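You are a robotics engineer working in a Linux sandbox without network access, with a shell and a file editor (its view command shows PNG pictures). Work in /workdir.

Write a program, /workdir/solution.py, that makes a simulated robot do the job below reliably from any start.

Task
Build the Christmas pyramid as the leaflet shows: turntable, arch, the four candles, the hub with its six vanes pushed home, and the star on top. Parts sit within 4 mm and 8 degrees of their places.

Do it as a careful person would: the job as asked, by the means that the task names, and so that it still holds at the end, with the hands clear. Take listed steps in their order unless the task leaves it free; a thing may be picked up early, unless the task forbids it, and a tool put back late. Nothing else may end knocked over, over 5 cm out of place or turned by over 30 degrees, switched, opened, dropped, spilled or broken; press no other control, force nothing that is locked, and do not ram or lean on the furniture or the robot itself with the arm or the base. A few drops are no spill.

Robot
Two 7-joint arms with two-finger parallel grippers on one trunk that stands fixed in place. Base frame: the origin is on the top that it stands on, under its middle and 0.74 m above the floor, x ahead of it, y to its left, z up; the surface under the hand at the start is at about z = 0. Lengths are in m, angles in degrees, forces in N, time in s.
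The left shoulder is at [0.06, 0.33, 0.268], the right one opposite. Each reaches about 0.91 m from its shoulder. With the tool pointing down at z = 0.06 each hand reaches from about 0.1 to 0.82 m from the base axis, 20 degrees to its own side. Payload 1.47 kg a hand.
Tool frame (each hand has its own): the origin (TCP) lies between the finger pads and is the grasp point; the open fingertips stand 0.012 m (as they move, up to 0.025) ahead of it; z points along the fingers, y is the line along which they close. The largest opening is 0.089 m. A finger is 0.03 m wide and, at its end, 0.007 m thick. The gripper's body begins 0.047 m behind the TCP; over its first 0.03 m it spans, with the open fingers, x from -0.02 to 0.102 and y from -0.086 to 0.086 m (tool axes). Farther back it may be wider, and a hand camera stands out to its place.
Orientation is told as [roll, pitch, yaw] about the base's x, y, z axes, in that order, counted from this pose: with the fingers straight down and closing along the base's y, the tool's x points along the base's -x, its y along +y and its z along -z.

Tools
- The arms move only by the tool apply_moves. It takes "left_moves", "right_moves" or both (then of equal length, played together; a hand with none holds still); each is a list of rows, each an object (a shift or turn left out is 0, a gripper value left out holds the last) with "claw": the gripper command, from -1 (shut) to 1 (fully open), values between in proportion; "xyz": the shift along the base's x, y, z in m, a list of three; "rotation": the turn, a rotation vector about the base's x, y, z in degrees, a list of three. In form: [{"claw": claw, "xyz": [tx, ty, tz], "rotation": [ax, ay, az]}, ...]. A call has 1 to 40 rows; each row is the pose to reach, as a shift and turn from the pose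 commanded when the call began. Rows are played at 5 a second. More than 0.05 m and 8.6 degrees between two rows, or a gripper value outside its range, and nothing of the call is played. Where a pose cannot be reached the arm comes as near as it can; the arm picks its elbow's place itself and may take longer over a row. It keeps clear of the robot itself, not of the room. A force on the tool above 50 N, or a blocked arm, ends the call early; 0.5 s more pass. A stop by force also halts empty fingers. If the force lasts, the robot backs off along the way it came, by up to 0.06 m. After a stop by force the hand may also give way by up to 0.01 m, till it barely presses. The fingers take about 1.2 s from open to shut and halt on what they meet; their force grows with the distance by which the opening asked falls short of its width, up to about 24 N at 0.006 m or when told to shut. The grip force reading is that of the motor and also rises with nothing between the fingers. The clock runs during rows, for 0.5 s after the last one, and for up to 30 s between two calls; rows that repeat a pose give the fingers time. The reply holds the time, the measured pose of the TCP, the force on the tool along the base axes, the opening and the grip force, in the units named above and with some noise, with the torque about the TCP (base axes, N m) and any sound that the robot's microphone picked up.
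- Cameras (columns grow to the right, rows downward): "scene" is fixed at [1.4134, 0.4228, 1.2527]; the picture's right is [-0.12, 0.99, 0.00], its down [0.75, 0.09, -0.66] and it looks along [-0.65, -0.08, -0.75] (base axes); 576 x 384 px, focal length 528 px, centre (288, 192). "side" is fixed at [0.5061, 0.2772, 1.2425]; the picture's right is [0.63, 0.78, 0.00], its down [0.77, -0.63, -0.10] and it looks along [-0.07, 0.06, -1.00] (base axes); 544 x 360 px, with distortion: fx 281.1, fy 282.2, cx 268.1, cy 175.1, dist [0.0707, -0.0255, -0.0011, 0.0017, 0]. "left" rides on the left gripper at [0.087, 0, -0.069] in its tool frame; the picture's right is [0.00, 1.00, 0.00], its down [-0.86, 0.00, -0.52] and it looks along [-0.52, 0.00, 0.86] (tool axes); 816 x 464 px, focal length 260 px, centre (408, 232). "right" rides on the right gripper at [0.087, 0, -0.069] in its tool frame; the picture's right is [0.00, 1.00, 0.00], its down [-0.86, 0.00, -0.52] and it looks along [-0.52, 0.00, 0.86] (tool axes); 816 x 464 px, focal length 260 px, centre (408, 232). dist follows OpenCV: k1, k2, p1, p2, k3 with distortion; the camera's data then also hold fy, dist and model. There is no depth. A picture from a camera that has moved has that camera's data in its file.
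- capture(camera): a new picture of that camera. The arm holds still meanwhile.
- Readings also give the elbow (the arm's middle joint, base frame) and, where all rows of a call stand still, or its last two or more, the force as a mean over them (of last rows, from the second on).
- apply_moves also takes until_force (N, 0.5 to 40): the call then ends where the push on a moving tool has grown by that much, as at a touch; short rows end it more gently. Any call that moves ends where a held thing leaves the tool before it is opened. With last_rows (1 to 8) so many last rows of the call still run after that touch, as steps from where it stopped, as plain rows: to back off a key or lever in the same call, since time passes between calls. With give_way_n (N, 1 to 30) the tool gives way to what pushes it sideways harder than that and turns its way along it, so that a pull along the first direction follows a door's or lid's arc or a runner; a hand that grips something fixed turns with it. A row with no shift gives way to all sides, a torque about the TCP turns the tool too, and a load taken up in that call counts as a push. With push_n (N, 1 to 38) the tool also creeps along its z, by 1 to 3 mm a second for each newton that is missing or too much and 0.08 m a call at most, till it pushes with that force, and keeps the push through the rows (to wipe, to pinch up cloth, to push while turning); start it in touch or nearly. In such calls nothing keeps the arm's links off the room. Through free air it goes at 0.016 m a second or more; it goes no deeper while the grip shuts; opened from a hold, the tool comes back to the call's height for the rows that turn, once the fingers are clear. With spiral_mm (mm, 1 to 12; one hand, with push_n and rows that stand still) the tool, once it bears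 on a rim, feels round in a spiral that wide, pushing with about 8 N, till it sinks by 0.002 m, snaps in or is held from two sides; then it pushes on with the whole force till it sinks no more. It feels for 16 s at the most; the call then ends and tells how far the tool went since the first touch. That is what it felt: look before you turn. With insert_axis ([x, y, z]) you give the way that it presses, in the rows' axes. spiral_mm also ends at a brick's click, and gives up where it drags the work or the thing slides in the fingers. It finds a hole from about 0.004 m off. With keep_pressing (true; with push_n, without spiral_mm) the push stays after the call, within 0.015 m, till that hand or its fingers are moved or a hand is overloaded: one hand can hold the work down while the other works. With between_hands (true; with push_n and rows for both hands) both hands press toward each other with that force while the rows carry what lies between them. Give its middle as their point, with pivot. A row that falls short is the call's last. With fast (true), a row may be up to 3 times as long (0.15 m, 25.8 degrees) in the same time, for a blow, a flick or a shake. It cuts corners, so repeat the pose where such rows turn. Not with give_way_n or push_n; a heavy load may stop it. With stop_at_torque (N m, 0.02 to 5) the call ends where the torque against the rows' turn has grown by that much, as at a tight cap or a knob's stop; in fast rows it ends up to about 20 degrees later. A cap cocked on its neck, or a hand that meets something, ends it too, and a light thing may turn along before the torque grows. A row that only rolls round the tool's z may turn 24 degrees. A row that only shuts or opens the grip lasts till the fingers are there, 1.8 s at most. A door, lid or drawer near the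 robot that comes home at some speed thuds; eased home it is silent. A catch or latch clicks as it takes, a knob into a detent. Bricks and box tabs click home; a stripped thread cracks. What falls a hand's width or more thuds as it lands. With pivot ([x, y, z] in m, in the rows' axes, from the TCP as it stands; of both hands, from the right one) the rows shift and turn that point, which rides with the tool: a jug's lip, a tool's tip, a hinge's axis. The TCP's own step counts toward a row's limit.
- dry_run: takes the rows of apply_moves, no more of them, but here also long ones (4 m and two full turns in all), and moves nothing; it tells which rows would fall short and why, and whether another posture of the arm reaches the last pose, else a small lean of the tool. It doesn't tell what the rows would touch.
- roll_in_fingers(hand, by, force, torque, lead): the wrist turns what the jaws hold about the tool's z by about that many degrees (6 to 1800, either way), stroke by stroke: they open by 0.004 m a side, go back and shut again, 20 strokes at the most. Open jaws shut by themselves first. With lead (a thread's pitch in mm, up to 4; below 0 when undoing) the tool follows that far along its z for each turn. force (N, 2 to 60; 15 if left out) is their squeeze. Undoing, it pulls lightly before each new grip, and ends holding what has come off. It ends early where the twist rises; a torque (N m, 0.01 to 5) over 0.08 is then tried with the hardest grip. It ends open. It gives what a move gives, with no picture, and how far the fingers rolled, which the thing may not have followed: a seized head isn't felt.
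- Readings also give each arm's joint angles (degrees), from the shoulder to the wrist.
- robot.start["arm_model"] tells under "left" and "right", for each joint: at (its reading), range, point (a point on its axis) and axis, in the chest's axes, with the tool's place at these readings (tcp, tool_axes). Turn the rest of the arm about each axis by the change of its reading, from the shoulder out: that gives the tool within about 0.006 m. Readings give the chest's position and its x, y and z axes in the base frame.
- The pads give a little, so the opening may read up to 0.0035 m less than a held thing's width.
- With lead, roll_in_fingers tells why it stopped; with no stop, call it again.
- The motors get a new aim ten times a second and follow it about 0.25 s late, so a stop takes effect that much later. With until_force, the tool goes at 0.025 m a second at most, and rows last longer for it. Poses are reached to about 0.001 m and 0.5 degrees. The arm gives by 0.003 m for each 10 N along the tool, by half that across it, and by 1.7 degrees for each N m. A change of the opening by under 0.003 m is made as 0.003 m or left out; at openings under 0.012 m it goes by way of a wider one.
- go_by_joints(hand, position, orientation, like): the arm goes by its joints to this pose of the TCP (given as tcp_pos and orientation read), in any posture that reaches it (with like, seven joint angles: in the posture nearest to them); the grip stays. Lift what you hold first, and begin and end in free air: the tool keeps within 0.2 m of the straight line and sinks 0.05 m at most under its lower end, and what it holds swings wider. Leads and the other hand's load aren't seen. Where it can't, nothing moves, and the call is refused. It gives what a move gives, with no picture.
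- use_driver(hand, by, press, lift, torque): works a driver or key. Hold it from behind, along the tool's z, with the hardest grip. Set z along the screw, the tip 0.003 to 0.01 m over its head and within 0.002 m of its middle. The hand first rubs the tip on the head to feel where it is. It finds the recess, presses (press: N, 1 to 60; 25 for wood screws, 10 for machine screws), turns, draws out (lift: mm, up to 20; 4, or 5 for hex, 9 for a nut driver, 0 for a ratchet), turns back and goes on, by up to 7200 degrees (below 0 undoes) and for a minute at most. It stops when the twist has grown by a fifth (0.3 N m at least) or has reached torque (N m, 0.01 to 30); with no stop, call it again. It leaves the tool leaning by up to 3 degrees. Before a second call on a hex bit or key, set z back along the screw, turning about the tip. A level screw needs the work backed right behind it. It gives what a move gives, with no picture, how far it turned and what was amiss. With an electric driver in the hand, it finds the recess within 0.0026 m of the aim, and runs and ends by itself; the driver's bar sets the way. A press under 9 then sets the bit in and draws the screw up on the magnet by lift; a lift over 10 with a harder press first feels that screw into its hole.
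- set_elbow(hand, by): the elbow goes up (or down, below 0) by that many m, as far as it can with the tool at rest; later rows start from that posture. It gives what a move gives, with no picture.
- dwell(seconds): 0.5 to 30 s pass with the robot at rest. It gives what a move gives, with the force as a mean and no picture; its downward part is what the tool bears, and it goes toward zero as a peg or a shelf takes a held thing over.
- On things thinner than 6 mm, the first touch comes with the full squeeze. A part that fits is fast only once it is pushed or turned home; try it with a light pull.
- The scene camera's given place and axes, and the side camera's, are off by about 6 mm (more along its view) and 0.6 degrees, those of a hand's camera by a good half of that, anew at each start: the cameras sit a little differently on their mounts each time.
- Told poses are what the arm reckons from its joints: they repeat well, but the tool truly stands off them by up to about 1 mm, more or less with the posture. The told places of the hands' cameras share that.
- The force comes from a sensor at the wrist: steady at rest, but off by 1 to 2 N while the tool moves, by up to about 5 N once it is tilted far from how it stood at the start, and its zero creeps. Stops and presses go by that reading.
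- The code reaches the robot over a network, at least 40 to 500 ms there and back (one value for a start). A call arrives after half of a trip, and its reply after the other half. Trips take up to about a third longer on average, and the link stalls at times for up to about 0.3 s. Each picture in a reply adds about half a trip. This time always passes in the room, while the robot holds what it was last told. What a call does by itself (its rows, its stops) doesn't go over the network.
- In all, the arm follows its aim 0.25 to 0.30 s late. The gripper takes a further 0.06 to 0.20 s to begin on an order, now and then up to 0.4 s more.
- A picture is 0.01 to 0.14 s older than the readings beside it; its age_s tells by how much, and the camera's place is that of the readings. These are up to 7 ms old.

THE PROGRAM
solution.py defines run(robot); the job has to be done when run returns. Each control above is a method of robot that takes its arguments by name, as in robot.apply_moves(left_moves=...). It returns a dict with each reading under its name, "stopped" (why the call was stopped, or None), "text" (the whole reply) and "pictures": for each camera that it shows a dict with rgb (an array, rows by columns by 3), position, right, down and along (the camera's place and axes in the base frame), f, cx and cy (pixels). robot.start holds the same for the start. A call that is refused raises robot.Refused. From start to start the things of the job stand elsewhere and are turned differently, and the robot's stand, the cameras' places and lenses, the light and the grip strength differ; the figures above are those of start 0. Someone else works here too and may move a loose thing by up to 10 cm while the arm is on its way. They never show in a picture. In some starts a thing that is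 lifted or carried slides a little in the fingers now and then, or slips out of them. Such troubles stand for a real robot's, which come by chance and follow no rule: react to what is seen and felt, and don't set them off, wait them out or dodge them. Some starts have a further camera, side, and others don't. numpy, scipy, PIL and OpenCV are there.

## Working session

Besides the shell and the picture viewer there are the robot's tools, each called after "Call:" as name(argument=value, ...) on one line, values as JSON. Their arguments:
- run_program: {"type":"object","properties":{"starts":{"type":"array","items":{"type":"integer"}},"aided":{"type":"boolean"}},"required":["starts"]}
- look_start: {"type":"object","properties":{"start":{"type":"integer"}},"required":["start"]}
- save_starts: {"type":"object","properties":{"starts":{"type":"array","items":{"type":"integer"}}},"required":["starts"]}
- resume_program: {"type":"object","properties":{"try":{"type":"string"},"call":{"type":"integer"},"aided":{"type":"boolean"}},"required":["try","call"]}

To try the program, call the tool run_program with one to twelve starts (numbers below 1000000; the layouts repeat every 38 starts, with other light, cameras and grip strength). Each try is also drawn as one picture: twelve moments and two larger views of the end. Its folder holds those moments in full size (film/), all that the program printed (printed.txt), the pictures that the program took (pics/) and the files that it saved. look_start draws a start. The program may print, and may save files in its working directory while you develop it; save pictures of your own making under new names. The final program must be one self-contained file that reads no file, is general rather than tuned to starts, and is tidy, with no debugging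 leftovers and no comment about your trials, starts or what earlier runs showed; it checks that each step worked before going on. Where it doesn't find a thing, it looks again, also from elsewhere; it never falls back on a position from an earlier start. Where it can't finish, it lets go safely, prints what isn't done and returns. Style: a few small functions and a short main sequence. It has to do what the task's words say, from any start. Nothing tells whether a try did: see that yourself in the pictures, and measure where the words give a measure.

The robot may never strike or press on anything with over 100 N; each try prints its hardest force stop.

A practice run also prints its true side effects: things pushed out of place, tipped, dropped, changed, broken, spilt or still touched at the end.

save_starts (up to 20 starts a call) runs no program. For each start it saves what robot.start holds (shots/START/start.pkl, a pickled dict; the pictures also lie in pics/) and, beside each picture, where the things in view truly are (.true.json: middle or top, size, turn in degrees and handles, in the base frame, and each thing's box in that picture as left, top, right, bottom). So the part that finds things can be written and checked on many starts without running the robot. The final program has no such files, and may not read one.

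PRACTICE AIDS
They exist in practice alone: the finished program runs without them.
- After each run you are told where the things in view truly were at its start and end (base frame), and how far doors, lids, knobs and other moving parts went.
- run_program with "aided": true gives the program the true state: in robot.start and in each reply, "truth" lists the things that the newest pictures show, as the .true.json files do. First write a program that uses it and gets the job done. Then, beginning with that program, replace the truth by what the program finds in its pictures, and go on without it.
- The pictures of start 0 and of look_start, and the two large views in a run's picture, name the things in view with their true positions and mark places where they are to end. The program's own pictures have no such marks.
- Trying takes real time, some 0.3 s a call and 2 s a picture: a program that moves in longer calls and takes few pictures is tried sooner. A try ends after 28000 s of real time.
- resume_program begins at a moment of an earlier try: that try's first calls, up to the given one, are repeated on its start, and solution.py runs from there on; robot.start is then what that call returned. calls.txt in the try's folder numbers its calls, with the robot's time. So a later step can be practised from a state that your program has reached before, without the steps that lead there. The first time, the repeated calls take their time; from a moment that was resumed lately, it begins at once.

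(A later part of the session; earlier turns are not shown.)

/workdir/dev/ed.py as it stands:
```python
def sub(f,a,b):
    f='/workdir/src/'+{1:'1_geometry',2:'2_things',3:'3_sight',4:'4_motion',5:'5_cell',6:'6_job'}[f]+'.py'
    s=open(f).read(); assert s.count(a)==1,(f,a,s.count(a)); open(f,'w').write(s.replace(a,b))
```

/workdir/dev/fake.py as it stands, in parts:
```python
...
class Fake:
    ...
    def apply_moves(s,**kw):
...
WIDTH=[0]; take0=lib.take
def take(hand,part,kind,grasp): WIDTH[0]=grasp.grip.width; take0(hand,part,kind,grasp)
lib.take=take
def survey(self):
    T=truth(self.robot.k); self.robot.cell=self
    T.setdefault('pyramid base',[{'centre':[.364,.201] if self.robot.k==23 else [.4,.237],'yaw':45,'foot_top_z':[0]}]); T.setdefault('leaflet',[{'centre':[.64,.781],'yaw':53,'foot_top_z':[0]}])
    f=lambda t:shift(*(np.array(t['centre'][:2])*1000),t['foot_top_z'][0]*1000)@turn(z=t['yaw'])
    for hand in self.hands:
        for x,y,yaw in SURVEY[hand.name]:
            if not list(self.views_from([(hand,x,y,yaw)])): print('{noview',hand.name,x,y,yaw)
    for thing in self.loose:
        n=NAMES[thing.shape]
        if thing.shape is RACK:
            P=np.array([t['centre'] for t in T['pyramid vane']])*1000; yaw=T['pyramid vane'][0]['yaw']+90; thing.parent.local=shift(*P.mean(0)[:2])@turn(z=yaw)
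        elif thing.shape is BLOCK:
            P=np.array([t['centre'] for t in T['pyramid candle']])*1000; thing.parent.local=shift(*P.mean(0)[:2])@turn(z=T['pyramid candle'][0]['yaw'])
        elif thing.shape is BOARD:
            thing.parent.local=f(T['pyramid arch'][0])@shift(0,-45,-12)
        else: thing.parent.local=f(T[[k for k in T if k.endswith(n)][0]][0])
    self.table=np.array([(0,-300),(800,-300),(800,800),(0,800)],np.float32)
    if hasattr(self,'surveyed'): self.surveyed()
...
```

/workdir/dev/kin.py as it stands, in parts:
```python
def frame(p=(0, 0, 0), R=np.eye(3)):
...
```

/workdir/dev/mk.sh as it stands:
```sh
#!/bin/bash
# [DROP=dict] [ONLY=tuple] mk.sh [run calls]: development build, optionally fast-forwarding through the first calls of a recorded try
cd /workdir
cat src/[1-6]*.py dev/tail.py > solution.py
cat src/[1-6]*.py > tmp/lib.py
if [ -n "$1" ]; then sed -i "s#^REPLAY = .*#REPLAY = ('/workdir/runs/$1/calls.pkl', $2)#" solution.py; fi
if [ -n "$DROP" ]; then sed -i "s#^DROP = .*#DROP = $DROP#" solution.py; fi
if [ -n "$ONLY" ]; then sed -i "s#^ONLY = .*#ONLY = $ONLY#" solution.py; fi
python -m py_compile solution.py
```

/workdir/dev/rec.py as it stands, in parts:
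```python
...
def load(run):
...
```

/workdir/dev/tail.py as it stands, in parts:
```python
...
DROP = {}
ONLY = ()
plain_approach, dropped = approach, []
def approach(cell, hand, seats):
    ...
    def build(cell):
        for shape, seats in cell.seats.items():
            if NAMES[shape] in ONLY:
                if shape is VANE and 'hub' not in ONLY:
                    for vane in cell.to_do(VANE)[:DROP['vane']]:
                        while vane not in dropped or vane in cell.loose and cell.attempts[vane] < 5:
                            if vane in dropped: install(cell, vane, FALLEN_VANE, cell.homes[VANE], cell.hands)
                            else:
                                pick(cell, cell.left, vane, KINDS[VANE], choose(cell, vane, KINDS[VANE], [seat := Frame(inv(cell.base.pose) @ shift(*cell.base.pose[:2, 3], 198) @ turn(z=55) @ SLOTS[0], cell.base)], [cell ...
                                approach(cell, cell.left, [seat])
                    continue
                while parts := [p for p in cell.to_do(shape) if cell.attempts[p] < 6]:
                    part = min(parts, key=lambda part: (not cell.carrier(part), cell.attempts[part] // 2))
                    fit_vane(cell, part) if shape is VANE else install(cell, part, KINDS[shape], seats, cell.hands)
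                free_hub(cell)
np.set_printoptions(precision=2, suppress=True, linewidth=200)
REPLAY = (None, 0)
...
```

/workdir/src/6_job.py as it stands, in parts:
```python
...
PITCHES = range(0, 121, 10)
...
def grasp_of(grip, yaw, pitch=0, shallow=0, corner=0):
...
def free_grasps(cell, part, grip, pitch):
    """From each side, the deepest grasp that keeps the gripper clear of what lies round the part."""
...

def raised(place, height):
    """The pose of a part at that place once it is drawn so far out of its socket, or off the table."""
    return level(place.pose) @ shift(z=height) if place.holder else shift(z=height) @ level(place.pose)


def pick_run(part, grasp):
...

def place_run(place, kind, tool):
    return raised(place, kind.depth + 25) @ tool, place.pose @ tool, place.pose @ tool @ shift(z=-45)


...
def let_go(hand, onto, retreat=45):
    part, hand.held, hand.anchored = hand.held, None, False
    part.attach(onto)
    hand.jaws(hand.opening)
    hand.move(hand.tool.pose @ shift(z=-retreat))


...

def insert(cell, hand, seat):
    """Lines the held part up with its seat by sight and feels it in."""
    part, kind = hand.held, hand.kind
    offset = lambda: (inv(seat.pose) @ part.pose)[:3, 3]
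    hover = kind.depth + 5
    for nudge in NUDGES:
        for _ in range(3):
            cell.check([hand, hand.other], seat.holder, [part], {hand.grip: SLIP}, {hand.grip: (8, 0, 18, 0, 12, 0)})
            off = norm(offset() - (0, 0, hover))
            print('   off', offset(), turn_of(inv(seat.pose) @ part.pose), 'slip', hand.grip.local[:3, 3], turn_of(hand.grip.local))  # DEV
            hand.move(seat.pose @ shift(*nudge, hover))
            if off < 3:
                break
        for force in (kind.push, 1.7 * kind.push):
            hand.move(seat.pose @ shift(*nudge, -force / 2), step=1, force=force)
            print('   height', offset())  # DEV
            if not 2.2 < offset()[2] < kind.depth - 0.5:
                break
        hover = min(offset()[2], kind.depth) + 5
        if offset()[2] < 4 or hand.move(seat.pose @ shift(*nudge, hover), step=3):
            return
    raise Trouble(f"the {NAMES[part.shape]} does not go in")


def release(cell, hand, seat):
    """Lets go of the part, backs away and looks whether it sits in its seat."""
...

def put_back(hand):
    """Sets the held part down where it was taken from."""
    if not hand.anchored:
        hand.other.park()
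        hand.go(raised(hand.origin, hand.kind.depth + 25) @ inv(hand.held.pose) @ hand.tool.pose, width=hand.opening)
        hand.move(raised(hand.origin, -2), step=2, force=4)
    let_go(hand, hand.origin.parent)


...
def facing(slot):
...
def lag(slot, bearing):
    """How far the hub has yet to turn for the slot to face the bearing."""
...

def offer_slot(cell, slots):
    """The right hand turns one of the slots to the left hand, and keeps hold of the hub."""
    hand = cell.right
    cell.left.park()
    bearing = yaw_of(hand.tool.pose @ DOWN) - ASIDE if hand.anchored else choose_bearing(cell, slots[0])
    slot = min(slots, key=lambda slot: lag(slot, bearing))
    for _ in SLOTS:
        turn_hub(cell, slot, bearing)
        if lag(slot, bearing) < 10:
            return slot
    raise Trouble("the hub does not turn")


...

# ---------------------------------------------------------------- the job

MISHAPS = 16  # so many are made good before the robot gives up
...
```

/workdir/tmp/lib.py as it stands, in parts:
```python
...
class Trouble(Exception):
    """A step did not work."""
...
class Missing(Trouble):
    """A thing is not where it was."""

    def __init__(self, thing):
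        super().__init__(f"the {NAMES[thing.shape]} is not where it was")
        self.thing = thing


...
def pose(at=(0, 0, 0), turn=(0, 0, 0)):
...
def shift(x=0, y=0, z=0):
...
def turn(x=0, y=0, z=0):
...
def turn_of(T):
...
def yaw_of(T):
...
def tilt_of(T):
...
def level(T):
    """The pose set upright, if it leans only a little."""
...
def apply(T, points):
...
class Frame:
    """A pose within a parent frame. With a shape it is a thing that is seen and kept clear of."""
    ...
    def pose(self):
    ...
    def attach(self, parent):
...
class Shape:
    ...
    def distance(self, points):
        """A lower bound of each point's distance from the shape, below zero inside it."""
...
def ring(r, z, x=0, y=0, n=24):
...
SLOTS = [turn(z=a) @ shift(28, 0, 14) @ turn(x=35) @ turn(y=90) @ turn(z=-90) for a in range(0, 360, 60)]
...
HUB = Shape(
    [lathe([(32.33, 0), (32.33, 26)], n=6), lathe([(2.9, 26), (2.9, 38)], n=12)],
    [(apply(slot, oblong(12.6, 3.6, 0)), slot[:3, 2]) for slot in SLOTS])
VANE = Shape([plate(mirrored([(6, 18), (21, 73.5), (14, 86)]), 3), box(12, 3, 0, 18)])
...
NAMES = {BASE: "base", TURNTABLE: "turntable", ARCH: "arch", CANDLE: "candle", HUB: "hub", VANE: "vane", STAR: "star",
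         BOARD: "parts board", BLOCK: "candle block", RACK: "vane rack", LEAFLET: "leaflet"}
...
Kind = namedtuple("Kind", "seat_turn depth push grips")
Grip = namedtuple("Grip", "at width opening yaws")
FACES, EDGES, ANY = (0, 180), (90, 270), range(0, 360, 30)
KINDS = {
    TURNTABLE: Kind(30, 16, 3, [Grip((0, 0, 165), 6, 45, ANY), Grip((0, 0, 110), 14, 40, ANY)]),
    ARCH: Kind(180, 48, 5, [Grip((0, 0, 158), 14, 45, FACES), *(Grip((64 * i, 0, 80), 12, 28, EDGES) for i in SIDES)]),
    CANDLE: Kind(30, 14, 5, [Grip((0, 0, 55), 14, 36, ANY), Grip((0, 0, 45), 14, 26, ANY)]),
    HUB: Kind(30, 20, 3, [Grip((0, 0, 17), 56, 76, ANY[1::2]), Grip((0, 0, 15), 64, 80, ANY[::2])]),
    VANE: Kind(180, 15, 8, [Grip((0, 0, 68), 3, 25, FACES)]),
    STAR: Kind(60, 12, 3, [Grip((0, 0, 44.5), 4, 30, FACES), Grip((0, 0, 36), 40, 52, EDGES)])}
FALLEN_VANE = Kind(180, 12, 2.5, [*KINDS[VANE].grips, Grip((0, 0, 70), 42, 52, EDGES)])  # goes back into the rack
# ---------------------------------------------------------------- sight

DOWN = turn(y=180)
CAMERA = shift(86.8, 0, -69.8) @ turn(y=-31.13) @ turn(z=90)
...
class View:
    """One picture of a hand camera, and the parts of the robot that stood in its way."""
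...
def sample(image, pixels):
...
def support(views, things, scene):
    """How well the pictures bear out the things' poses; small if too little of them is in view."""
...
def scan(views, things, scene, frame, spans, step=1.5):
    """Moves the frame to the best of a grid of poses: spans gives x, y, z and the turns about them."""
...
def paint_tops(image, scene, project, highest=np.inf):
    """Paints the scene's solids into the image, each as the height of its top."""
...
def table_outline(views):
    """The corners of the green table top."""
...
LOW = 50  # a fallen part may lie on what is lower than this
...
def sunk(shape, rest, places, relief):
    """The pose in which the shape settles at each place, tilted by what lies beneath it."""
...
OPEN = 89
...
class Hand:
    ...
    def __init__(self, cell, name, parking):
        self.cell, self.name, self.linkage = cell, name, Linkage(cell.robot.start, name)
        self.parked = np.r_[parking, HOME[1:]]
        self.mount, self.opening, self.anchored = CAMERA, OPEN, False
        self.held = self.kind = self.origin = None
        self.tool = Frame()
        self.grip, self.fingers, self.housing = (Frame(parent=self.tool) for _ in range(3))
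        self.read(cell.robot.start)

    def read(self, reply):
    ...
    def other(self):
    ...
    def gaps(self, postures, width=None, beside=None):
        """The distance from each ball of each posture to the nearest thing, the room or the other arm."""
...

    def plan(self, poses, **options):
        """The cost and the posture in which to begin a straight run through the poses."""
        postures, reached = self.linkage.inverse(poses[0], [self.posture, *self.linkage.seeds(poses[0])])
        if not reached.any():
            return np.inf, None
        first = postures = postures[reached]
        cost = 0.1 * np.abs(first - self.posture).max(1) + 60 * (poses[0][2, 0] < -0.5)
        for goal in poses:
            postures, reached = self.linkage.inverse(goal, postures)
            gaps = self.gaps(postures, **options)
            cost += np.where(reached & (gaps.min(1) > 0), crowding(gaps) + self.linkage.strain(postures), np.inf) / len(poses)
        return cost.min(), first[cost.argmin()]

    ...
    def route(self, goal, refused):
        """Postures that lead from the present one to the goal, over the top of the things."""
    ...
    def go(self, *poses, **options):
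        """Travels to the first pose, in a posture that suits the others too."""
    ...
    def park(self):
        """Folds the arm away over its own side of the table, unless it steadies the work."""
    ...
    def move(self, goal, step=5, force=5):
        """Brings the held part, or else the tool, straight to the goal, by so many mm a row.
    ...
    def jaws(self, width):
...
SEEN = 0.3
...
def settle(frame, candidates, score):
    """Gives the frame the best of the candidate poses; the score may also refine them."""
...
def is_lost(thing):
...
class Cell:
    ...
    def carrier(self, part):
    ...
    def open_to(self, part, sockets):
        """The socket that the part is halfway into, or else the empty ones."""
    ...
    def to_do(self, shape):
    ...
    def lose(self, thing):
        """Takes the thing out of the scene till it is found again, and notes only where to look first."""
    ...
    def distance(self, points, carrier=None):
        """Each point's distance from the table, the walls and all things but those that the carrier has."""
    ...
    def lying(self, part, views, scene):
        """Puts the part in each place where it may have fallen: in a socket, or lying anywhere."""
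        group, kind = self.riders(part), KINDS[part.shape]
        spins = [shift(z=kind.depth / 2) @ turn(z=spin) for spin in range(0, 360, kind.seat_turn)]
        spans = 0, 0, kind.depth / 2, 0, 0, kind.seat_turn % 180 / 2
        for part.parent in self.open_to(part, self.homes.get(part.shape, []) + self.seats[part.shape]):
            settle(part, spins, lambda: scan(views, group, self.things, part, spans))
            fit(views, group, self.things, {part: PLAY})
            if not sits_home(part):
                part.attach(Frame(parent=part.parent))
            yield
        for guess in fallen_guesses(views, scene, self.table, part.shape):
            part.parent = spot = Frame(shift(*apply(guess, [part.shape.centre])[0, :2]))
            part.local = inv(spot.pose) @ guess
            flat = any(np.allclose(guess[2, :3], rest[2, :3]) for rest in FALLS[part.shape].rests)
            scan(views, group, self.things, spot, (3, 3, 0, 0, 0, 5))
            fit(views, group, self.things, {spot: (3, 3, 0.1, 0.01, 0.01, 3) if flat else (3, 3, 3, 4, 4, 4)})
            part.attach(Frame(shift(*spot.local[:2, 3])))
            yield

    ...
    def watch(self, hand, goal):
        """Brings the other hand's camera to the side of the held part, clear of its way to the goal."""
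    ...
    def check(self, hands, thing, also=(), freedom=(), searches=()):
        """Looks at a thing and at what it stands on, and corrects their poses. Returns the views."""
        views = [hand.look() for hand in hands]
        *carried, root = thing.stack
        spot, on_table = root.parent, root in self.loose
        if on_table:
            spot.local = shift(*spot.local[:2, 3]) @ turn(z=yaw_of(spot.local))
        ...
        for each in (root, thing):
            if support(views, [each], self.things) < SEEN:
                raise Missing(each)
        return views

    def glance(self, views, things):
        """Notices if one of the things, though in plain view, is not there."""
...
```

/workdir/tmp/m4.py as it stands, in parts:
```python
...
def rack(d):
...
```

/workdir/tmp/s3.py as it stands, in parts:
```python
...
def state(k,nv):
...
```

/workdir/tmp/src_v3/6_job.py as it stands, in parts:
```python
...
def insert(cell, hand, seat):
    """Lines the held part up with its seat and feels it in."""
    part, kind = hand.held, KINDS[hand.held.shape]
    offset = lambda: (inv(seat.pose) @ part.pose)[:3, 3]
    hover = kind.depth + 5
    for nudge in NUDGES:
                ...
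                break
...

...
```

```bash
cd /workdir && mkdir -p tmp/src_v4 && cp src/*.py tmp/src_v4/ && python - <<'E'
import sys; sys.path.insert(0,'dev')
from ed import sub
sub(1,'''    """A thing is not where it was."""

    def __init__(self, thing):
        super().__init__(f"the {NAMES[thing.shape]} is not where it was")
''','''    """A thing has to be looked for again."""

    def __init__(self, thing, why="is not where it was"):
        super().__init__(f"the {NAMES[thing.shape]} {why}")
''')
sub(2,'''    VANE: Kind(180, 15, 8, [Grip((0, 0, 68), 3, 25, FACES)]),
''','''    VANE: Kind(180, 15, 8, [Grip((0, 0, 68), 3, 25, FACES), Grip((0, 0, 72), 42, 52, EDGES),
                            Grip((0, 0, 4), 12, 24, EDGES)]),
''')
sub(2,'''FALLEN_VANE = Kind(180, 12, 2.5, [*KINDS[VANE].grips, Grip((0, 0, 70), 42, 52, EDGES)])  # goes back into the rack
''','')
sub(4,'''                part, hand.held, hand.anchored = hand.held, None, False
                raise Missing(part)''','''                part, hand.held, hand.anchored = hand.held, None, None
                raise Missing(part, "slipped out of the fingers")''')
sub(4,'''        self.mount, self.opening, self.anchored = CAMERA, OPEN, False
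        self.held = self.kind = self.origin = None
''','''        self.mount, self.opening = CAMERA, OPEN
        self.held = self.origin = self.anchored = None
''')
sub(5,'''            settle(part, spins, lambda: scan(views, group, self.things, part, spans))
''','''            settle(part, spins, lambda: scan(views, group, self.things, part, spans))
            scan(views, group, self.things, part, (1.5, 1.5, 0, 5, 3, 0))
''')
sub(5,'''            if support(views, [each], self.things) < SEEN:
''','''            if support(views, [each], self.things) < 0.7 * SEEN:
''')
s=open('src/6_job.py').read()
a,b=s.index('def place_run'),s.index('def insert')
s=s[:a]+'''def place_run(place, shape, tool):
    return raised(place, KINDS[shape].depth + 25) @ tool, place.pose @ tool, place.pose @ tool @ shift(z=-45)


def seatings(seats, shape):
    return [Frame(turn(z=spin), seat) for seat in seats for spin in range(0, 360, KINDS[shape].seat_turn)]


def choose(cell, part, places, hands):
    """The hand and the grasp that serve best to take the part and to bring it to one of the places, if any do."""
    options, known = [(np.inf, 0, None, None, None)], {}

    def cost(hand, grip, run):
        key = hand, grip, (np.round(run[1], 2) + 0).tobytes()
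        if key not in known:
            beside = None if hand.other.anchored else hand.other.parked
            known[key] = hand.plan(run, width=grip.opening, beside=beside)[0]
        return known[key]

    grips = KINDS[part.shape].grips
    for awkward, spare, pitch in sorted((p + 45 * i, i, p) for i in range(len(grips)) for p in PITCHES):
        for hand, grasp in itertools.product(hands, free_grasps(cell, part, grips[spare], pitch)):
            attempt = part, hand, grasp.tool.tobytes()
            total = awkward + 150 * grasp.shallow + 8 * abs(grasp.pad[0, 3]) + 30 * cell.attempts[attempt] ** 2
            if (total := total + cost(hand, grasp.grip, pick_run(part, grasp))) < min(options)[0]:
                total += min(cost(hand, grasp.grip, place_run(place, part.shape, grasp.tool)) for place in places)
                options.append((total, len(options), attempt, hand, grasp))
        if min(options)[0] < 150:
            break
    _, _, attempt, hand, grasp = min(options)
    print('choose', NAMES[part.shape].replace(' ', ''), hand.name, round(min(options)[0]), 'pitch', round(tilt_of(grasp.tool @ DOWN)), 'grip', grips.index(grasp.grip), 'pad', grasp.pad[[0, 2], 3], len(known)) if hand else print('nothing suits')  # DEV
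    cell.attempts[attempt] += 1
    return hand, grasp


def take(hand, part, grasp):
    """Shuts the fingers on the part, which from then on rides with the tool."""
    hand.jaws(0)
    if abs(hand.width - grasp.grip.width) > 2.5 + 2 * grasp.shallow:
        hand.jaws(grasp.grip.opening)
        hand.move(shift(z=40) @ hand.tool.pose)
        raise Missing(part, "did not come between the fingers")
    hand.held, hand.opening = part, grasp.grip.opening
    hand.origin, hand.grip.local = Frame(part.local, part.parent), grasp.pad
    part.attach(hand.grip)


def let_go(hand, onto, retreat=45):
    part, hand.held, hand.anchored = hand.held, None, None
    part.attach(onto)
    hand.jaws(hand.opening)
    hand.move(hand.tool.pose @ shift(z=-retreat))


def pick(cell, hand, part, grasp):
    """Approaches the part by sight, grips it and lifts it."""
    holder, tool = part.holder, lambda height: raised(part, height) @ grasp.tool
    play, lean = ({part: (0.1, 0.1, 0.1, 2, 1, 0)}, {part: (0, 0, 0, 6, 4, 0)}) if holder else ({}, {})
    hand.other.park()
    hand.jaws(grasp.grip.opening)
    hand.go(*pick_run(part, grasp))
    cell.glance(cell.check([hand], part, freedom=play, searches=lean), cell.loose)
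    hand.move(tool(25))
    cell.check([hand], part, freedom=play, searches=lean)
    hand.move(tool(-3 * grasp.shallow), step=2.5 - 1.5 * grasp.shallow, force=5 - 2 * grasp.shallow)
    if norm((tool(0) - hand.tool.pose)[:3, 3]) > 3 + 2 * grasp.shallow:
        hand.move(tool(40))
        raise Trouble(f"the hand did not get to the {NAMES[part.shape]}")
    unloaded = hand.load
    take(hand, part, grasp)
    askew = part.local @ grasp.tool @ grasp.pad
    part.local = pose(askew[:3, 3] * (1, 0, 1), turn_of(askew) * (0, 1, 0)) @ inv(grasp.tool @ grasp.pad)
    if hand.move(raised(hand.origin, KINDS[part.shape].depth + 25), force=10) or holder and hand.load > unloaded + 1:
        raise Trouble(f"the {NAMES[part.shape]} sticks where it is")


def carry(hand, places):
    """Brings the held part to above the handiest of the places, and returns that."""
    run = lambda place: place_run(place, hand.held.shape, inv(hand.held.pose) @ hand.tool.pose)
    hand.other.park()
    best = min(places, key=lambda place: hand.plan(run(place), width=hand.opening)[0])
    hand.go(*run(best), width=hand.opening)
    return best


'''+s[b:]
a=s.index('def put_back'); b=s.index('def lag')
s=s[:a]+'''def set_down(hand, places):
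    """Lowers the held part at one of the places till it meets something, and lets go."""
    place = carry(hand, places)
    hand.move(raised(place, -12), step=1.5, force=4)
    let_go(hand, place.parent)


def put_back(hand):
    if hand.anchored:
        let_go(hand, hand.origin.parent)
    else:
        set_down(hand, [hand.origin])


def clearings(cell, part):
    """Places in the open for the part as it lies, where the left hand can lean over it from its top."""
    lying = turn(z=-facing(part)) @ pose(turn=turn_of(part.pose)) @ shift(*-part.shape.centre)
    lying[2, 3] += 8 - apply(lying, part.shape.points)[:, 2].min()
    room, options = part.shape.radius + 25, []
    for x, y in itertools.product(*(np.arange(c.min(), c.max(), 40) for c in cell.table.T)):
        around = np.vstack([ring(r, 10, x, y) for r in (room / 2, room)])
        if cv2.pointPolygonTest(cell.table, (x, y), True) > room and cell.distance(around, part).min() > 9:
            for spot in (shift(x, y) @ turn(z=heading) for heading in range(0, 360, 45)):
                cost, _ = cell.left.plan([spot @ shift(z=30) @ turn(y=35) @ DOWN], width=OPEN, beside=cell.right.parked)
                options.append((cost, len(options), Frame(lying, Frame(spot))))
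    return [place for _, _, place in sorted(options)[:10]]


def lay_out(cell, part):
    """Moves a part that can't be brought to its seat from where it is."""
    free_hub(cell)
    places = clearings(cell, part)
    hand, grasp = choose(cell, part, places, cell.hands) if places else (None, None)
    if not hand:
        raise Trouble(f"no grasp suits the {NAMES[part.shape]}")
    pick(cell, hand, part, grasp)
    set_down(hand, places)
    raise Missing(part, "had to be laid in the open")


def install(cell, part, seats, hands):
    """Brings the part into one of the seats."""
    print('=====', NAMES[part.shape])  # DEV
    cell.attempts[part] += 1
    places = seatings(cell.open_to(part, seats), part.shape)
    if not (hand := cell.carrier(part)):
        hand, grasp = choose(cell, part, places, hands)
        pick(cell, hand, part, grasp) if hand else lay_out(cell, part)
    place = carry(hand, places)
    seat, seat.local = place.parent, place.parent.local @ place.local
    if not hand.other.anchored:
        cell.watch(hand, seat.pose @ inv(part.pose) @ hand.tool.pose)
    insert(cell, hand, seat)
    release(cell, hand, seat)


# ---------------------------------------------------------------- the vanes

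# How far the hand on the hub is turned from the slot, to leave room for a vane that is gripped so.
Stance = namedtuple("Stance", "aside grip pitches")
FOR_RACKED, FOR_FALLEN = Stance(150, KINDS[VANE].grips[0], (0, 20, -20)), Stance(210, KINDS[VANE].grips[1], (65, -65))
HUB_GRASP = grasp_of(KINDS[HUB].grips[0], 0)


def hub_hold(hub, yaw):
    """The tool pose that holds the hub by its top edge."""
    return shift(*hub.pose[:3, 3]) @ turn(z=yaw) @ shift(z=43) @ DOWN


def choose_bearing(cell, slot, stance):
    """The side from which the left hand gets at the slot best while the right one holds the hub."""
    hub, (aside, grip, pitches) = slot.holder, stance
    kept, costs = hub.local, {}
    for bearing in range(-15, 91, 5):
        hub.local = hub.local @ turn(z=bearing - facing(slot))
        holds = [hub_hold(hub, bearing + aside - stroke) for stroke in (0, 30, 60)]
        holding, posture = cell.right.plan(holds, width=HUB_GRASP.grip.opening, beside=cell.left.parked)
        costs[bearing] = holding + min(
            cell.left.plan(place_run(slot, VANE, grasp_of(grip, yaw, pitch).tool), width=grip.opening, beside=posture)[0]
            + 4 * abs(pitch) for yaw in grip.yaws for pitch in pitches)
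    hub.local = kept
    print({b: round(min(c, 9999)) for b, c in costs.items() if b % 15 == 0})  # DEV
    return min(costs, key=costs.get)


def turn_hub(cell, slot, bearing, stance):
    """The right hand takes a new hold of the hub and turns it by up to one slot toward the bearing."""
    hand, hub = cell.right, slot.holder
    lead = 60 * max(0, (lag(slot, bearing) - 10) // 60)
    hold = lambda: hub_hold(hub, facing(slot) + lead + stance.aside)
    if hand.anchored:
        let_go(hand, hand.origin.parent, retreat=22)
        hand.move(shift(z=22) @ hold())
    else:
        hand.jaws(HUB_GRASP.grip.opening)
        hand.go(shift(z=30) @ hold(), hold(), hub_hold(hub, bearing + stance.aside))
    cell.check([hand], hub, freedom={hub: (2, 2, 1, 1.5, 1.5, 3)}, searches={hub: (4, 4, 0, 0, 0, 30)})
    hand.move(shift(z=12) @ hold())
    hand.move(hold(), step=1.5, force=4)
    take(hand, hub, HUB_GRASP)
    hand.anchored = stance
    hand.move(level(hub.pose) @ turn(z=bearing - facing(slot) - lead))


'''+s[b:]
a=s.index('def offer_slot'); b=s.index('# ---------------------------------------------------------------- the job')
s=s[:a]+'''def offer_slot(cell, slots, stance):
    """The right hand turns one of the slots to the left hand, and keeps hold of the hub."""
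    cell.left.park()
    if cell.right.anchored is stance:
        bearing = yaw_of(cell.right.tool.pose @ DOWN) - stance.aside
    else:
        free_hub(cell)
        bearing = choose_bearing(cell, slots[0], stance)
    slot = min(slots, key=lambda slot: lag(slot, bearing))
    for _ in SLOTS:
        turn_hub(cell, slot, bearing, stance)
        if lag(slot, bearing) < 10:
            return slot
    raise Trouble("the hub does not turn")


def free_hub(cell):
    if cell.right.anchored:
        put_back(cell.right)


def fit_vane(cell, vane):
    """The left hand pushes the vane into the hub while the right one holds that."""
    fallen = vane in cell.loose or cell.left.held is vane and cell.left.opening == FOR_FALLEN.grip.opening
    slot = offer_slot(cell, cell.open_to(vane, cell.seats[VANE]), FOR_FALLEN if fallen else FOR_RACKED)
    install(cell, vane, [slot], [cell.left])


'''+s[b:]
s=s.replace("install(cell, part, KINDS[shape], seats, cell.hands)","install(cell, part, seats, cell.hands)")
s=s.replace("part, kind = hand.held, hand.kind\n","part, kind = hand.held, KINDS[hand.held.shape]\n")
s=s.replace("    seat, seat.local = place.parent, place.parent.local @ place.local\n","    seat = place.parent\n    seat.local = seat.local @ place.local\n")
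s=s.replace('''def raised(place, height):''','''def facing(frame):
    """The bearing of the frame's z axis."""
    return np.degrees(np.arctan2(frame.pose[1, 2], frame.pose[0, 2]))


def raised(place, height):''')
open('src/6_job.py','w').write(s)
t=open('dev/tail.py').read()
a,b=t.index('plain_approach, dropped'),t.index('np.set_printoptions')
t=t[:a]+'''plain_carry, dropped = carry, []
def carry(hand, places):
    cell = hand.cell; part = hand.held; name = NAMES[part.shape]
    if sum(p.shape is part.shape for p in dropped) < DROP.get(name, 0) and part not in dropped:
        dropped.append(part)
        rng = np.random.default_rng(int(abs(cell.robot.start['pictures']['left']['rgb'].sum())) + len(dropped))
        def travel(goal):
            del hand.travel
            stops = [hand.posture, *hand.route(goal, [])]
            ends = np.cumsum([np.abs(b - a).max() for a, b in zip(stops, stops[1:])]); at = rng.uniform(.05, .5) * ends[-1]
            i = np.searchsorted(ends, at); share = (ends[i] - at) / np.abs(stops[i + 1] - stops[i]).max()
            for p in [*stops[1:i + 1], share * stops[i] + (1 - share) * stops[i + 1]]: hand.travel(p)
            print('DROP', name, part.pose[:3, 3])
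            for claw in (2 * (hand.width + 14) / OPEN - 1, -1): cell.robot.apply_moves(**{hand.name + '_moves': [{'claw': claw}]})
            hand.travel(goal)
        hand.travel = travel
    return plain_carry(hand, places)
if DROP: MISHAPS = 30
if ONLY:
    def build(cell):
        for shape, seats in cell.seats.items():
            if NAMES[shape] in ONLY:
                while parts := [p for p in cell.to_do(shape) if cell.attempts[p] < 5]:
                    part = min(parts, key=lambda part: (not cell.carrier(part), cell.attempts[part] // 2))
                    fit_vane(cell, part) if shape is VANE else install(cell, part, seats, cell.hands)
                free_hub(cell)
'''+t[b:]
open('dev/tail.py','w').write(t)
f=open('dev/fake.py').read()
f=f.replace("def take(hand,part,kind,grasp): WIDTH[0]=grasp.grip.width; take0(hand,part,kind,grasp)","def take(hand,part,grasp): WIDTH[0]=grasp.grip.width; take0(hand,part,grasp)")
open('dev/fake.py','w').write(f)
E
dev/mk.sh && grep -n "hand.kind\|\.kind\b" src/*.py; (OMP_NUM_THREADS=1 python dev/fake.py 0 31 & OMP_NUM_THREADS=1 python dev/fake.py 24 5; wait)
```

```text
0 22s sim 608 n 283 tuR19 arL98 caL59 caL55 caL64 caL86 huL47 vaL129 vaL115 vaL106 vaL147 vaL111 vaL100 stL53 W 203 []  
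24 24s sim 627 n 298 tuL76 arR63 caL55 caL67 caL56 caL103 huL47 vaL117 vaL103 vaL97 vaL114 vaL98 vaL89 stL150 W 227 []  
31 21s sim 613 n 285 tuR18 arR43 caL57 caL51 caL68 caL83 huL47 vaL146 vaL126 vaL120 vaL148/10 vaL119 vaL108 stL283/20* W 221 []  
5 22s sim 609 n 290 tuL25 arL86 caL56 caL68 caL51 caL100 huL47 vaL132/10 vaL111 vaL97 vaL137/20 vaL119 vaL92 stL56 W 203 []  
```

```bash
cd /workdir && cat > tmp/s5.py <<'E'
import sys; sys.path.insert(0,'/workdir/dev'); sys.path.insert(0,'/workdir/tmp')
from s3 import *
def case(k,seed):
    rng=np.random.default_rng(seed); nv=rng.integers(0,6)
    cell=state(k,nv); v=cell.to_do(VANE)[0]; rack=v.holder; cell.lose(v)
    scene=[t for t in cell.things if not is_lost(t)]; corner=np.array([-200,-500])
    heights=paint_tops(np.zeros((2000,2000),np.float32),scene,lambda p:p[:,:2]-corner,LOW)
    while True:
        u=rng.uniform(); c=(1-u)*rack.pose[:2,3]+u*np.array([460,400])+rng.normal(0,45,2)
        T=sunk(VANE,turn(z=rng.uniform(0,360))@turn(x=90)@shift(z=-50),c[None],lambda p:sample(heights,p-corner))[0]
        pts=apply(T,VANE.points); pts[:,2]+=1
        if cell.distance(pts).min()>-.5: break
    v.parent=Frame(shift(*c)); v.local=inv(v.parent.pose)@T
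    return cell,v,f'{k}/{seed} nv{nv} at {c.round()} z{apply(T,[VANE.centre])[0,2]:.0f} tilt{tilt_of(T):.0f} roll{np.degrees(np.arcsin(T[2,0])):.0f}'
if __name__=='__main__':
  for seed in range(int(sys.argv[1]),int(sys.argv[2])):
    cell,v,info=case(seed%38,seed); out=io.StringIO(); res='ok'; t=time.time()
    with contextlib.redirect_stdout(out):
        for _ in range(2):
            try: fit_vane(cell,v); break
            except Missing as e:
                spot=v.parent.pose; v.parent=Frame(spot); v.local=turn(z=90)@shift(z=1.5)@turn(x=90)@shift(z=-43); res=f'laid {spot[:2,3].round()} {facing(v)-yaw_of(spot):.0f}'
            except Trouble as e: res+=' FAIL '+str(e); break
        else: res+=' FAIL again'
    print(info,res,[l[12:] for l in out.getvalue().split('\n') if l.startswith('choose')],set(cell.robot.worst) or '',f'{time.time()-t:.0f}s',flush=True)
E
OMP_NUM_THREADS=1 python tmp/s5.py 0 14 > tmp/o1.txt 2>&1 & OMP_NUM_THREADS=1 python tmp/s5.py 14 28 > tmp/o2.txt 2>&1; wait; cat tmp/o1.txt tmp/o2.txt
```

```text
0/0 nv5 at [446. 398.] z2 tilt90 roll0 laid [ 520. -140.] 0 FAIL again ['left 342 pitch 90 grip 1 pad [ 0.  22.4] 64', 'right 335 pitch 90 grip 1 pad [ 0.  22.4] 158']  29s
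1/1 nv2 at [486. 339.] z14 tilt105 roll6 ok ['left 478 pitch 70 grip 1 pad [10.2 20.5] 22']  3s
2/2 nv5 at [593. 268.] z2 tilt90 roll0 laid [ 520. -140.] 0 FAIL again ['left 469 pitch 80 grip 2 pad [-12.   23.6] 64', 'right 335 pitch 90 grip 1 pad [ 0.  22.4] 158']  30s
3/3 nv4 at [493. 342.] z20 tilt115 roll5 laid [ 520. -180.] 0 FAIL again ['left 357 pitch 90 grip 2 pad [ 0.  19.5] 92', 'right 336 pitch 90 grip 1 pad [ 0.  22.4] 138']  26s
4/4 nv4 at [648. 431.] z18 tilt112 roll-2 laid [ 600. -140.] 0 FAIL again ['left 320 pitch 70 grip 2 pad [ 0.  15.4] 164', 'right 335 pitch 90 grip 1 pad [ 0.  22.4] 158']  26s
5/5 nv4 at [478. 405.] z15 tilt72 roll2 ok ['left 394 pitch 70 grip 1 pad [ 0.  22.4] 44']  4s
6/6 nv2 at [455. 349.] z2 tilt90 roll0 ok FAIL no grasp suits the vane []  13s
7/7 nv5 at [472. 352.] z14 tilt103 roll12 ok ['left 519 pitch 70 grip 1 pad [12.  22.4] 20']  3s
8/8 nv4 at [401. 384.] z10 tilt101 roll-0 laid [ 520. -140.] 0 FAIL again ['left 467 pitch 110 grip 1 pad [-12.   22.4] 64', 'right 335 pitch 90 grip 1 pad [ 0.  22.4] 158']  26s
9/9 nv2 at [509. 396.] z10 tilt94 roll-17 laid [ 480. -100.] 0 FAIL again ['left 387 pitch 80 grip 2 pad [ 0.  19.5] 88', 'right 336 pitch 90 grip 1 pad [ 0.  22.4] 158']  26s
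10/10 nv4 at [600. 404.] z20 tilt115 roll-6 ok ['left 644 pitch 80 grip 1 pad [12.  22.4] 60']  4s
11/11 nv0 at [503. 395.] z21 tilt115 roll-0 laid [ 560. -180.] 0 FAIL again ['left 328 pitch 100 grip 1 pad [ 0.  18.6] 94', 'right 335 pitch 90 grip 1 pad [ 0.  22.4] 118']  23s
12/12 nv3 at [504. 428.] z10 tilt87 roll-22 ok FAIL no grasp suits the vane []  10s
13/13 nv5 at [526. 395.] z8 tilt97 roll4 ok FAIL the left hand can't get there ['left 538 pitch 80 grip 1 pad [10.2 20.5] 70']  4s
14/14 nv0 at [552. 235.] z2 tilt90 roll0 laid [ 520. -100.] 0 FAIL again ['left 361 pitch 90 grip 1 pad [ 0.  22.4] 48', 'right 335 pitch 90 grip 1 pad [ 0.  22.4] 148']  27s
15/15 nv5 at [436. 353.] z15 tilt108 roll-0 laid [ 480. -140.] 0 FAIL again ['left 369 pitch 110 grip 1 pad [ 0.  18.6] 38', 'right 337 pitch 90 grip 1 pad [ 0.  22.4] 166']  27s
16/16 nv3 at [629. 287.] z22 tilt108 roll1 laid [ 480. -140.] 0 FAIL again ['left 352 pitch 100 grip 1 pad [ 0.  22.4] 78', 'right 337 pitch 90 grip 1 pad [ 0.  22.4] 168']  28s
17/17 nv4 at [621. 308.] z14 tilt90 roll0 ok ['left 466 pitch 70 grip 1 pad [12.  22.4] 70']  4s
18/18 nv5 at [538. 338.] z10 tilt93 roll16 laid [ 480. -140.] 0 FAIL again ['left 461 pitch 90 grip 2 pad [ 0.  21.6] 90', 'right 336 pitch 90 grip 1 pad [ 0.  22.4] 124']  25s
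19/19 nv3 at [496. 371.] z27 tilt102 roll13 ok ['left 444 pitch 60 grip 1 pad [10.2 20.5] 68']  4s
20/20 nv5 at [654. 381.] z2 tilt90 roll0 ok FAIL no grasp suits the vane []  11s
21/21 nv1 at [472. 460.] z19 tilt67 roll10 ok ['left 335 pitch 70 grip 1 pad [ 0.  22.4] 40']  3s
22/22 nv4 at [554. 362.] z11 tilt84 roll-23 ok ['left 464 pitch 60 grip 1 pad [12.  22.4] 16']  3s
23/23 nv0 at [524. 248.] z11 tilt101 roll2 ok FAIL the left hand can't get there ['left 543 pitch 80 grip 1 pad [10.2 20.5] 25']  3s
24/24 nv2 at [534. 356.] z2 tilt90 roll0 ok FAIL no grasp suits the vane []  13s
25/25 nv3 at [620. 318.] z17 tilt92 roll-29 laid [ 440. -100.] 0 FAIL again ['left 386 pitch 90 grip 2 pad [ 0.  15.4] 82', 'right 336 pitch 90 grip 1 pad [ 0.  22.4] 138']  23s
26/26 nv5 at [672. 432.] z12 tilt94 roll10 ok ['left 446 pitch 50 grip 1 pad [-12.   22.4] 75']  4s
27/27 nv0 at [494. 432.] z6 tilt87 roll-18 ok FAIL no grasp suits the vane []  10s
```

```bash
cd /workdir && python - <<'E'
import sys; sys.path.insert(0,'dev')
from ed import sub
sub(4,'''    def look(self):
''','''    @property
    def waiting(self):
        """The posture in which this arm waits while the other one works."""
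        return self.posture if self.anchored else self.parked

    def look(self):
''')
sub(6,'''            beside = None if hand.other.anchored else hand.other.parked
            known[key] = hand.plan(run, width=grip.opening, beside=beside)[0]
''','''            known[key] = hand.plan(run, width=grip.opening, beside=hand.other.waiting)[0]
''')
sub(6,"width=OPEN, beside=cell.right.parked)","width=OPEN, beside=cell.right.waiting)")
sub(6,'''    free_hub(cell)
    places = clearings(cell, part)
''','''    places = clearings(cell, part)
    free_hub(cell)
''')
E
dev/mk.sh; python - <<'E'
import sys; sys.path.insert(0,'dev'); sys.path.insert(0,'tmp')
from rec import *; from lib import *
np.set_printoptions(precision=0, suppress=True, linewidth=200)
start,calls=load('029_start233')
views=[View(c[2]['pictures'][c[1]['camera']],CAMERA) for c in calls[:22] if c[0]=='capture']
print(cv2.approxPolyDP(table_outline(views),15,True)[:,0].tolist())
E
cat > tmp/s6.py <<'E'
import sys; sys.path.insert(0,'/workdir/dev'); sys.path.insert(0,'/workdir/tmp')
from s5 import *
for seed in (6,12,20,24,27):
    cell,v,info=case(seed%38,seed); print(info)
    for grip in (Grip((0,0,72),42,52,EDGES),Grip((0,0,72),42,47,EDGES),Grip((0,0,4),12,24,EDGES),Grip((0,0,4),12,18,EDGES),Grip((0,0,35),30,36,EDGES)):
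        G=[(p,g) for p in range(0,181,10) for g in free_grasps(cell,v,grip,p)]
        print('  ',grip.at[2],grip.opening,sorted({p for p,g in G}),sorted({p for p,g in G if np.isfinite(cell.left.plan(pick_run(v,g),width=grip.opening)[0])}))
E
OMP_NUM_THREADS=1 python tmp/s6.py
```

```text
[[996.0, 600.0], [852.0, 744.0], [380.0, 920.0], [-20.0, 520.0], [-100.0, 280.0], [-84.0, -248.0], [-20.0, -304.0], [156.0, -328.0], [996.0, 520.0]]
6/6 nv2 at [455. 349.] z2 tilt90 roll0
   72 52 [] []
   72 47 [] []
   4 24 [] []
   4 18 [] []
   35 36 [] []
12/12 nv3 at [504. 428.] z10 tilt87 roll-22
   72 52 [] []
   72 47 [] []
   4 24 [] []
   4 18 [30, 40, 50, 60, 70, 80, 90, 100, 110, 120, 130, 140] [30, 40, 50, 60, 70, 80, 90, 100, 110, 120, 130, 140]
   35 36 [] []
20/20 nv5 at [654. 381.] z2 tilt90 roll0
   72 52 [] []
   72 47 [] []
   4 24 [] []
   4 18 [] []
   35 36 [] []
24/24 nv2 at [534. 356.] z2 tilt90 roll0
   72 52 [] []
   72 47 [] []
   4 24 [] []
   4 18 [] []
   35 36 [50, 60, 70, 80, 90, 100] [50, 60, 70, 80, 90, 100]
27/27 nv0 at [494. 432.] z6 tilt87 roll-18
   72 52 [] []
   72 47 [] []
   4 24 [] []
   4 18 [] []
   35 36 [] []
```

```bash
cd /workdir && python - <<'E'
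import sys; sys.path.insert(0,'dev')
from ed import sub
sub(2,"Grip((0, 0, 4), 12, 24, EDGES)","Grip((0, 0, 4), 12, 19, EDGES)")
f=open('dev/fake.py').read()
f=f.replace("[(0,-300),(800,-300),(800,800),(0,800)]","[(996,600),(852,744),(380,920),(-20,520),(-100,280),(-84,-248),(-20,-304),(156,-328),(996,520)]")
open('dev/fake.py','w').write(f)
E
dev/mk.sh; OMP_NUM_THREADS=1 python tmp/s5.py 0 14 > tmp/o1.txt 2>&1 & OMP_NUM_THREADS=1 python tmp/s5.py 14 28 > tmp/o2.txt 2>&1; wait; cat tmp/o1.txt tmp/o2.txt
```

```text
0/0 nv5 at [446. 398.] z2 tilt90 roll0 laid [740. 512.] 0 ['left 346 pitch 90 grip 1 pad [ 0.  22.4] 68', 'left 401 pitch 50 grip 1 pad [-12.   22.4] 34']  14s
1/1 nv2 at [486. 339.] z14 tilt105 roll6 ok ['left 478 pitch 70 grip 1 pad [10.2 20.5] 25']  3s
2/2 nv5 at [593. 268.] z2 tilt90 roll0 laid [460. 552.] 0 ['left 563 pitch 110 grip 2 pad [12.  23.6] 48', 'left 385 pitch 40 grip 1 pad [-12.   22.4] 29']  14s
3/3 nv4 at [493. 342.] z20 tilt115 roll5 laid [620. 552.] 0 FAIL the left hand can't get there ['left 464 pitch 110 grip 1 pad [-12.   22.4] 64', 'left 552 pitch 80 grip 1 pad [12.  22.4] 46']  14s
4/4 nv4 at [648. 431.] z18 tilt112 roll-2 laid [660. 592.] 0 FAIL the left hand can't get there ['left 328 pitch 100 grip 1 pad [ 0.  20.5] 134', 'left 525 pitch 80 grip 1 pad [12.  22.4] 45']  12s
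5/5 nv4 at [478. 405.] z15 tilt72 roll2 ok ['left 394 pitch 70 grip 1 pad [ 0.  22.4] 40']  4s
6/6 nv2 at [455. 349.] z2 tilt90 roll0 ok FAIL no grasp suits the vane []  10s
7/7 nv5 at [472. 352.] z14 tilt103 roll12 ok ['left 519 pitch 70 grip 1 pad [12.  22.4] 20']  3s
8/8 nv4 at [401. 384.] z10 tilt101 roll-0 laid [660. 592.] 0 ['left 464 pitch 110 grip 1 pad [-12.   22.4] 60', 'left 416 pitch 50 grip 1 pad [-12.   22.4] 34']  12s
9/9 nv2 at [509. 396.] z10 tilt94 roll-17 laid [780. 592.] 0 ['left 551 pitch 70 grip 2 pad [-8.4 19.5] 98', 'left 397 pitch 40 grip 1 pad [-12.   22.4] 29']  13s
10/10 nv4 at [600. 404.] z20 tilt115 roll-6 ok ['left 644 pitch 80 grip 1 pad [12.  22.4] 48']  4s
11/11 nv0 at [503. 395.] z21 tilt115 roll-0 laid [820. 552.] 0 ['left 332 pitch 100 grip 1 pad [ 0.  18.6] 54', 'left 395 pitch 40 grip 1 pad [-12.   22.4] 29']  12s
12/12 nv3 at [504. 428.] z10 tilt87 roll-22 laid [580. 632.] -0 ['left 527 pitch 60 grip 2 pad [12.  23.6] 84', 'left 408 pitch 70 grip 1 pad [12.  22.4] 37']  12s
13/13 nv5 at [526. 395.] z8 tilt97 roll4 ok FAIL the left hand can't get there ['left 538 pitch 80 grip 1 pad [10.2 20.5] 49']  3s
14/14 nv0 at [552. 235.] z2 tilt90 roll0 laid [420. 432.] -0 FAIL again ['left 359 pitch 90 grip 1 pad [ 0.  22.4] 40', 'left 364 pitch 90 grip 1 pad [ 0.  22.4] 78']  19s
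15/15 nv5 at [436. 353.] z15 tilt108 roll-0 laid [740. 552.] 0 ['left 384 pitch 110 grip 1 pad [ 0.  18.6] 38', 'left 411 pitch 70 grip 1 pad [12.  22.4] 37']  12s
16/16 nv3 at [629. 287.] z22 tilt108 roll1 laid [540. 592.] -0 ['left 352 pitch 100 grip 1 pad [ 0.  22.4] 80', 'left 402 pitch 70 grip 1 pad [12.  22.4] 35']  15s
17/17 nv4 at [621. 308.] z14 tilt90 roll0 ok ['left 466 pitch 70 grip 1 pad [12.  22.4] 46']  4s
18/18 nv5 at [538. 338.] z10 tilt93 roll16 laid [740. 512.] 0 ['left 643 pitch 80 grip 2 pad [ 0.  21.6] 98', 'left 396 pitch 50 grip 1 pad [-12.   22.4] 31']  11s
19/19 nv3 at [496. 371.] z27 tilt102 roll13 ok ['left 444 pitch 60 grip 1 pad [10.2 20.5] 48']  3s
20/20 nv5 at [654. 381.] z2 tilt90 roll0 ok FAIL no grasp suits the vane []  7s
21/21 nv1 at [472. 460.] z19 tilt67 roll10 ok ['left 335 pitch 70 grip 1 pad [ 0.  22.4] 50']  4s
22/22 nv4 at [554. 362.] z11 tilt84 roll-23 ok ['left 464 pitch 60 grip 1 pad [12.  22.4] 16']  3s
23/23 nv0 at [524. 248.] z11 tilt101 roll2 ok FAIL the left hand can't get there ['left 543 pitch 80 grip 1 pad [10.2 20.5] 25']  3s
24/24 nv2 at [534. 356.] z2 tilt90 roll0 ok FAIL no grasp suits the vane []  10s
25/25 nv3 at [620. 318.] z17 tilt92 roll-29 laid [620. 552.] -0 ['left 625 pitch 70 grip 2 pad [ 4.8 15.4] 42', 'left 408 pitch 70 grip 1 pad [12.  22.4] 38']  12s
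26/26 nv5 at [672. 432.] z12 tilt94 roll10 ok ['left 446 pitch 50 grip 1 pad [-12.   22.4] 55']  4s
27/27 nv0 at [494. 432.] z6 tilt87 roll-18 ok FAIL no grasp suits the vane []  7s
```

```bash
cd /workdir && python - <<'E'
import sys; sys.path.insert(0,'dev')
from ed import sub
sub(4,'''    def plan(self, poses, **options):
''','''    def plan(self, poses, margin=0, **options):
''')
sub(4,"(gaps.min(1) > 0), crowding","(gaps.min(1) > margin), crowding")
sub(6,'''    def cost(hand, grip, run):
''','''    def cost(hand, grip, run, margin=0):
''')
sub(6,"hand.plan(run, width=grip.opening, beside=hand.other.waiting)","hand.plan(run, margin, width=grip.opening, beside=hand.other.waiting)")
sub(6,"place_run(place, part.shape, grasp.tool)) for place in places)","place_run(place, part.shape, grasp.tool), 4) for place in places)")
E
dev/mk.sh; (OMP_NUM_THREADS=1 python dev/fake.py 0 31 & OMP_NUM_THREADS=1 python dev/fake.py 24 5; wait); OMP_NUM_THREADS=1 python tmp/s5.py 3 5 & OMP_NUM_THREADS=1 python tmp/s5.py 13 15; wait; DROP="{'turntable':1,'arch':1,'candle':2,'hub':1,'star':1}" ONLY="('turntable','arch','candle','hub','star')" dev/mk.sh
```

```text
0 19s sim 608 n 283 tuR19 arL98 caL59 caL55 caL64 caL86 huL47 vaL129 vaL115 vaL106 vaL147 vaL111 vaL100 stL53 W 203 []  
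24 21s sim 627 n 298 tuL76 arR63 caL55 caL67 caL56 caL103 huL47 vaL117 vaL103 vaL97 vaL114 vaL98 vaL89 stL150 W 227 []  
31 19s sim 613 n 285 tuR18 arR43 caL57 caL51 caL68 caL83 huL47 vaL146 vaL126 vaL120 vaL148/10 vaL119 vaL108 stL283/20* W 221 []  
5 19s sim 609 n 290 tuL25 arL86 caL56 caL68 caL51 caL100 huL47 vaL132/10 vaL111 vaL97 vaL137/20 vaL119 vaL92 stL56 W 203 []  
13/13 nv5 at [526. 395.] z8 tilt97 roll4 laid [380. 592.] 0 ['left 336 pitch 100 grip 1 pad [ 0.  20.5] 150', 'left 408 pitch 70 grip 1 pad [12.  22.4] 33']  13s
3/3 nv4 at [493. 342.] z20 tilt115 roll5 laid [620. 552.] 0 FAIL again ['left 464 pitch 110 grip 1 pad [-12.   22.4] 64', 'left 333 pitch 90 grip 1 pad [ 0.  22.4] 82']  16s
14/14 nv0 at [552. 235.] z2 tilt90 roll0 laid [420. 432.] -0 FAIL again ['left 359 pitch 90 grip 1 pad [ 0.  22.4] 40', 'left 364 pitch 90 grip 1 pad [ 0.  22.4] 78']  16s
4/4 nv4 at [648. 431.] z18 tilt112 roll-2 laid [660. 592.] 0 FAIL again ['left 328 pitch 100 grip 1 pad [ 0.  20.5] 134', 'left 342 pitch 90 grip 1 pad [ 0.  22.4] 84']  14s
```

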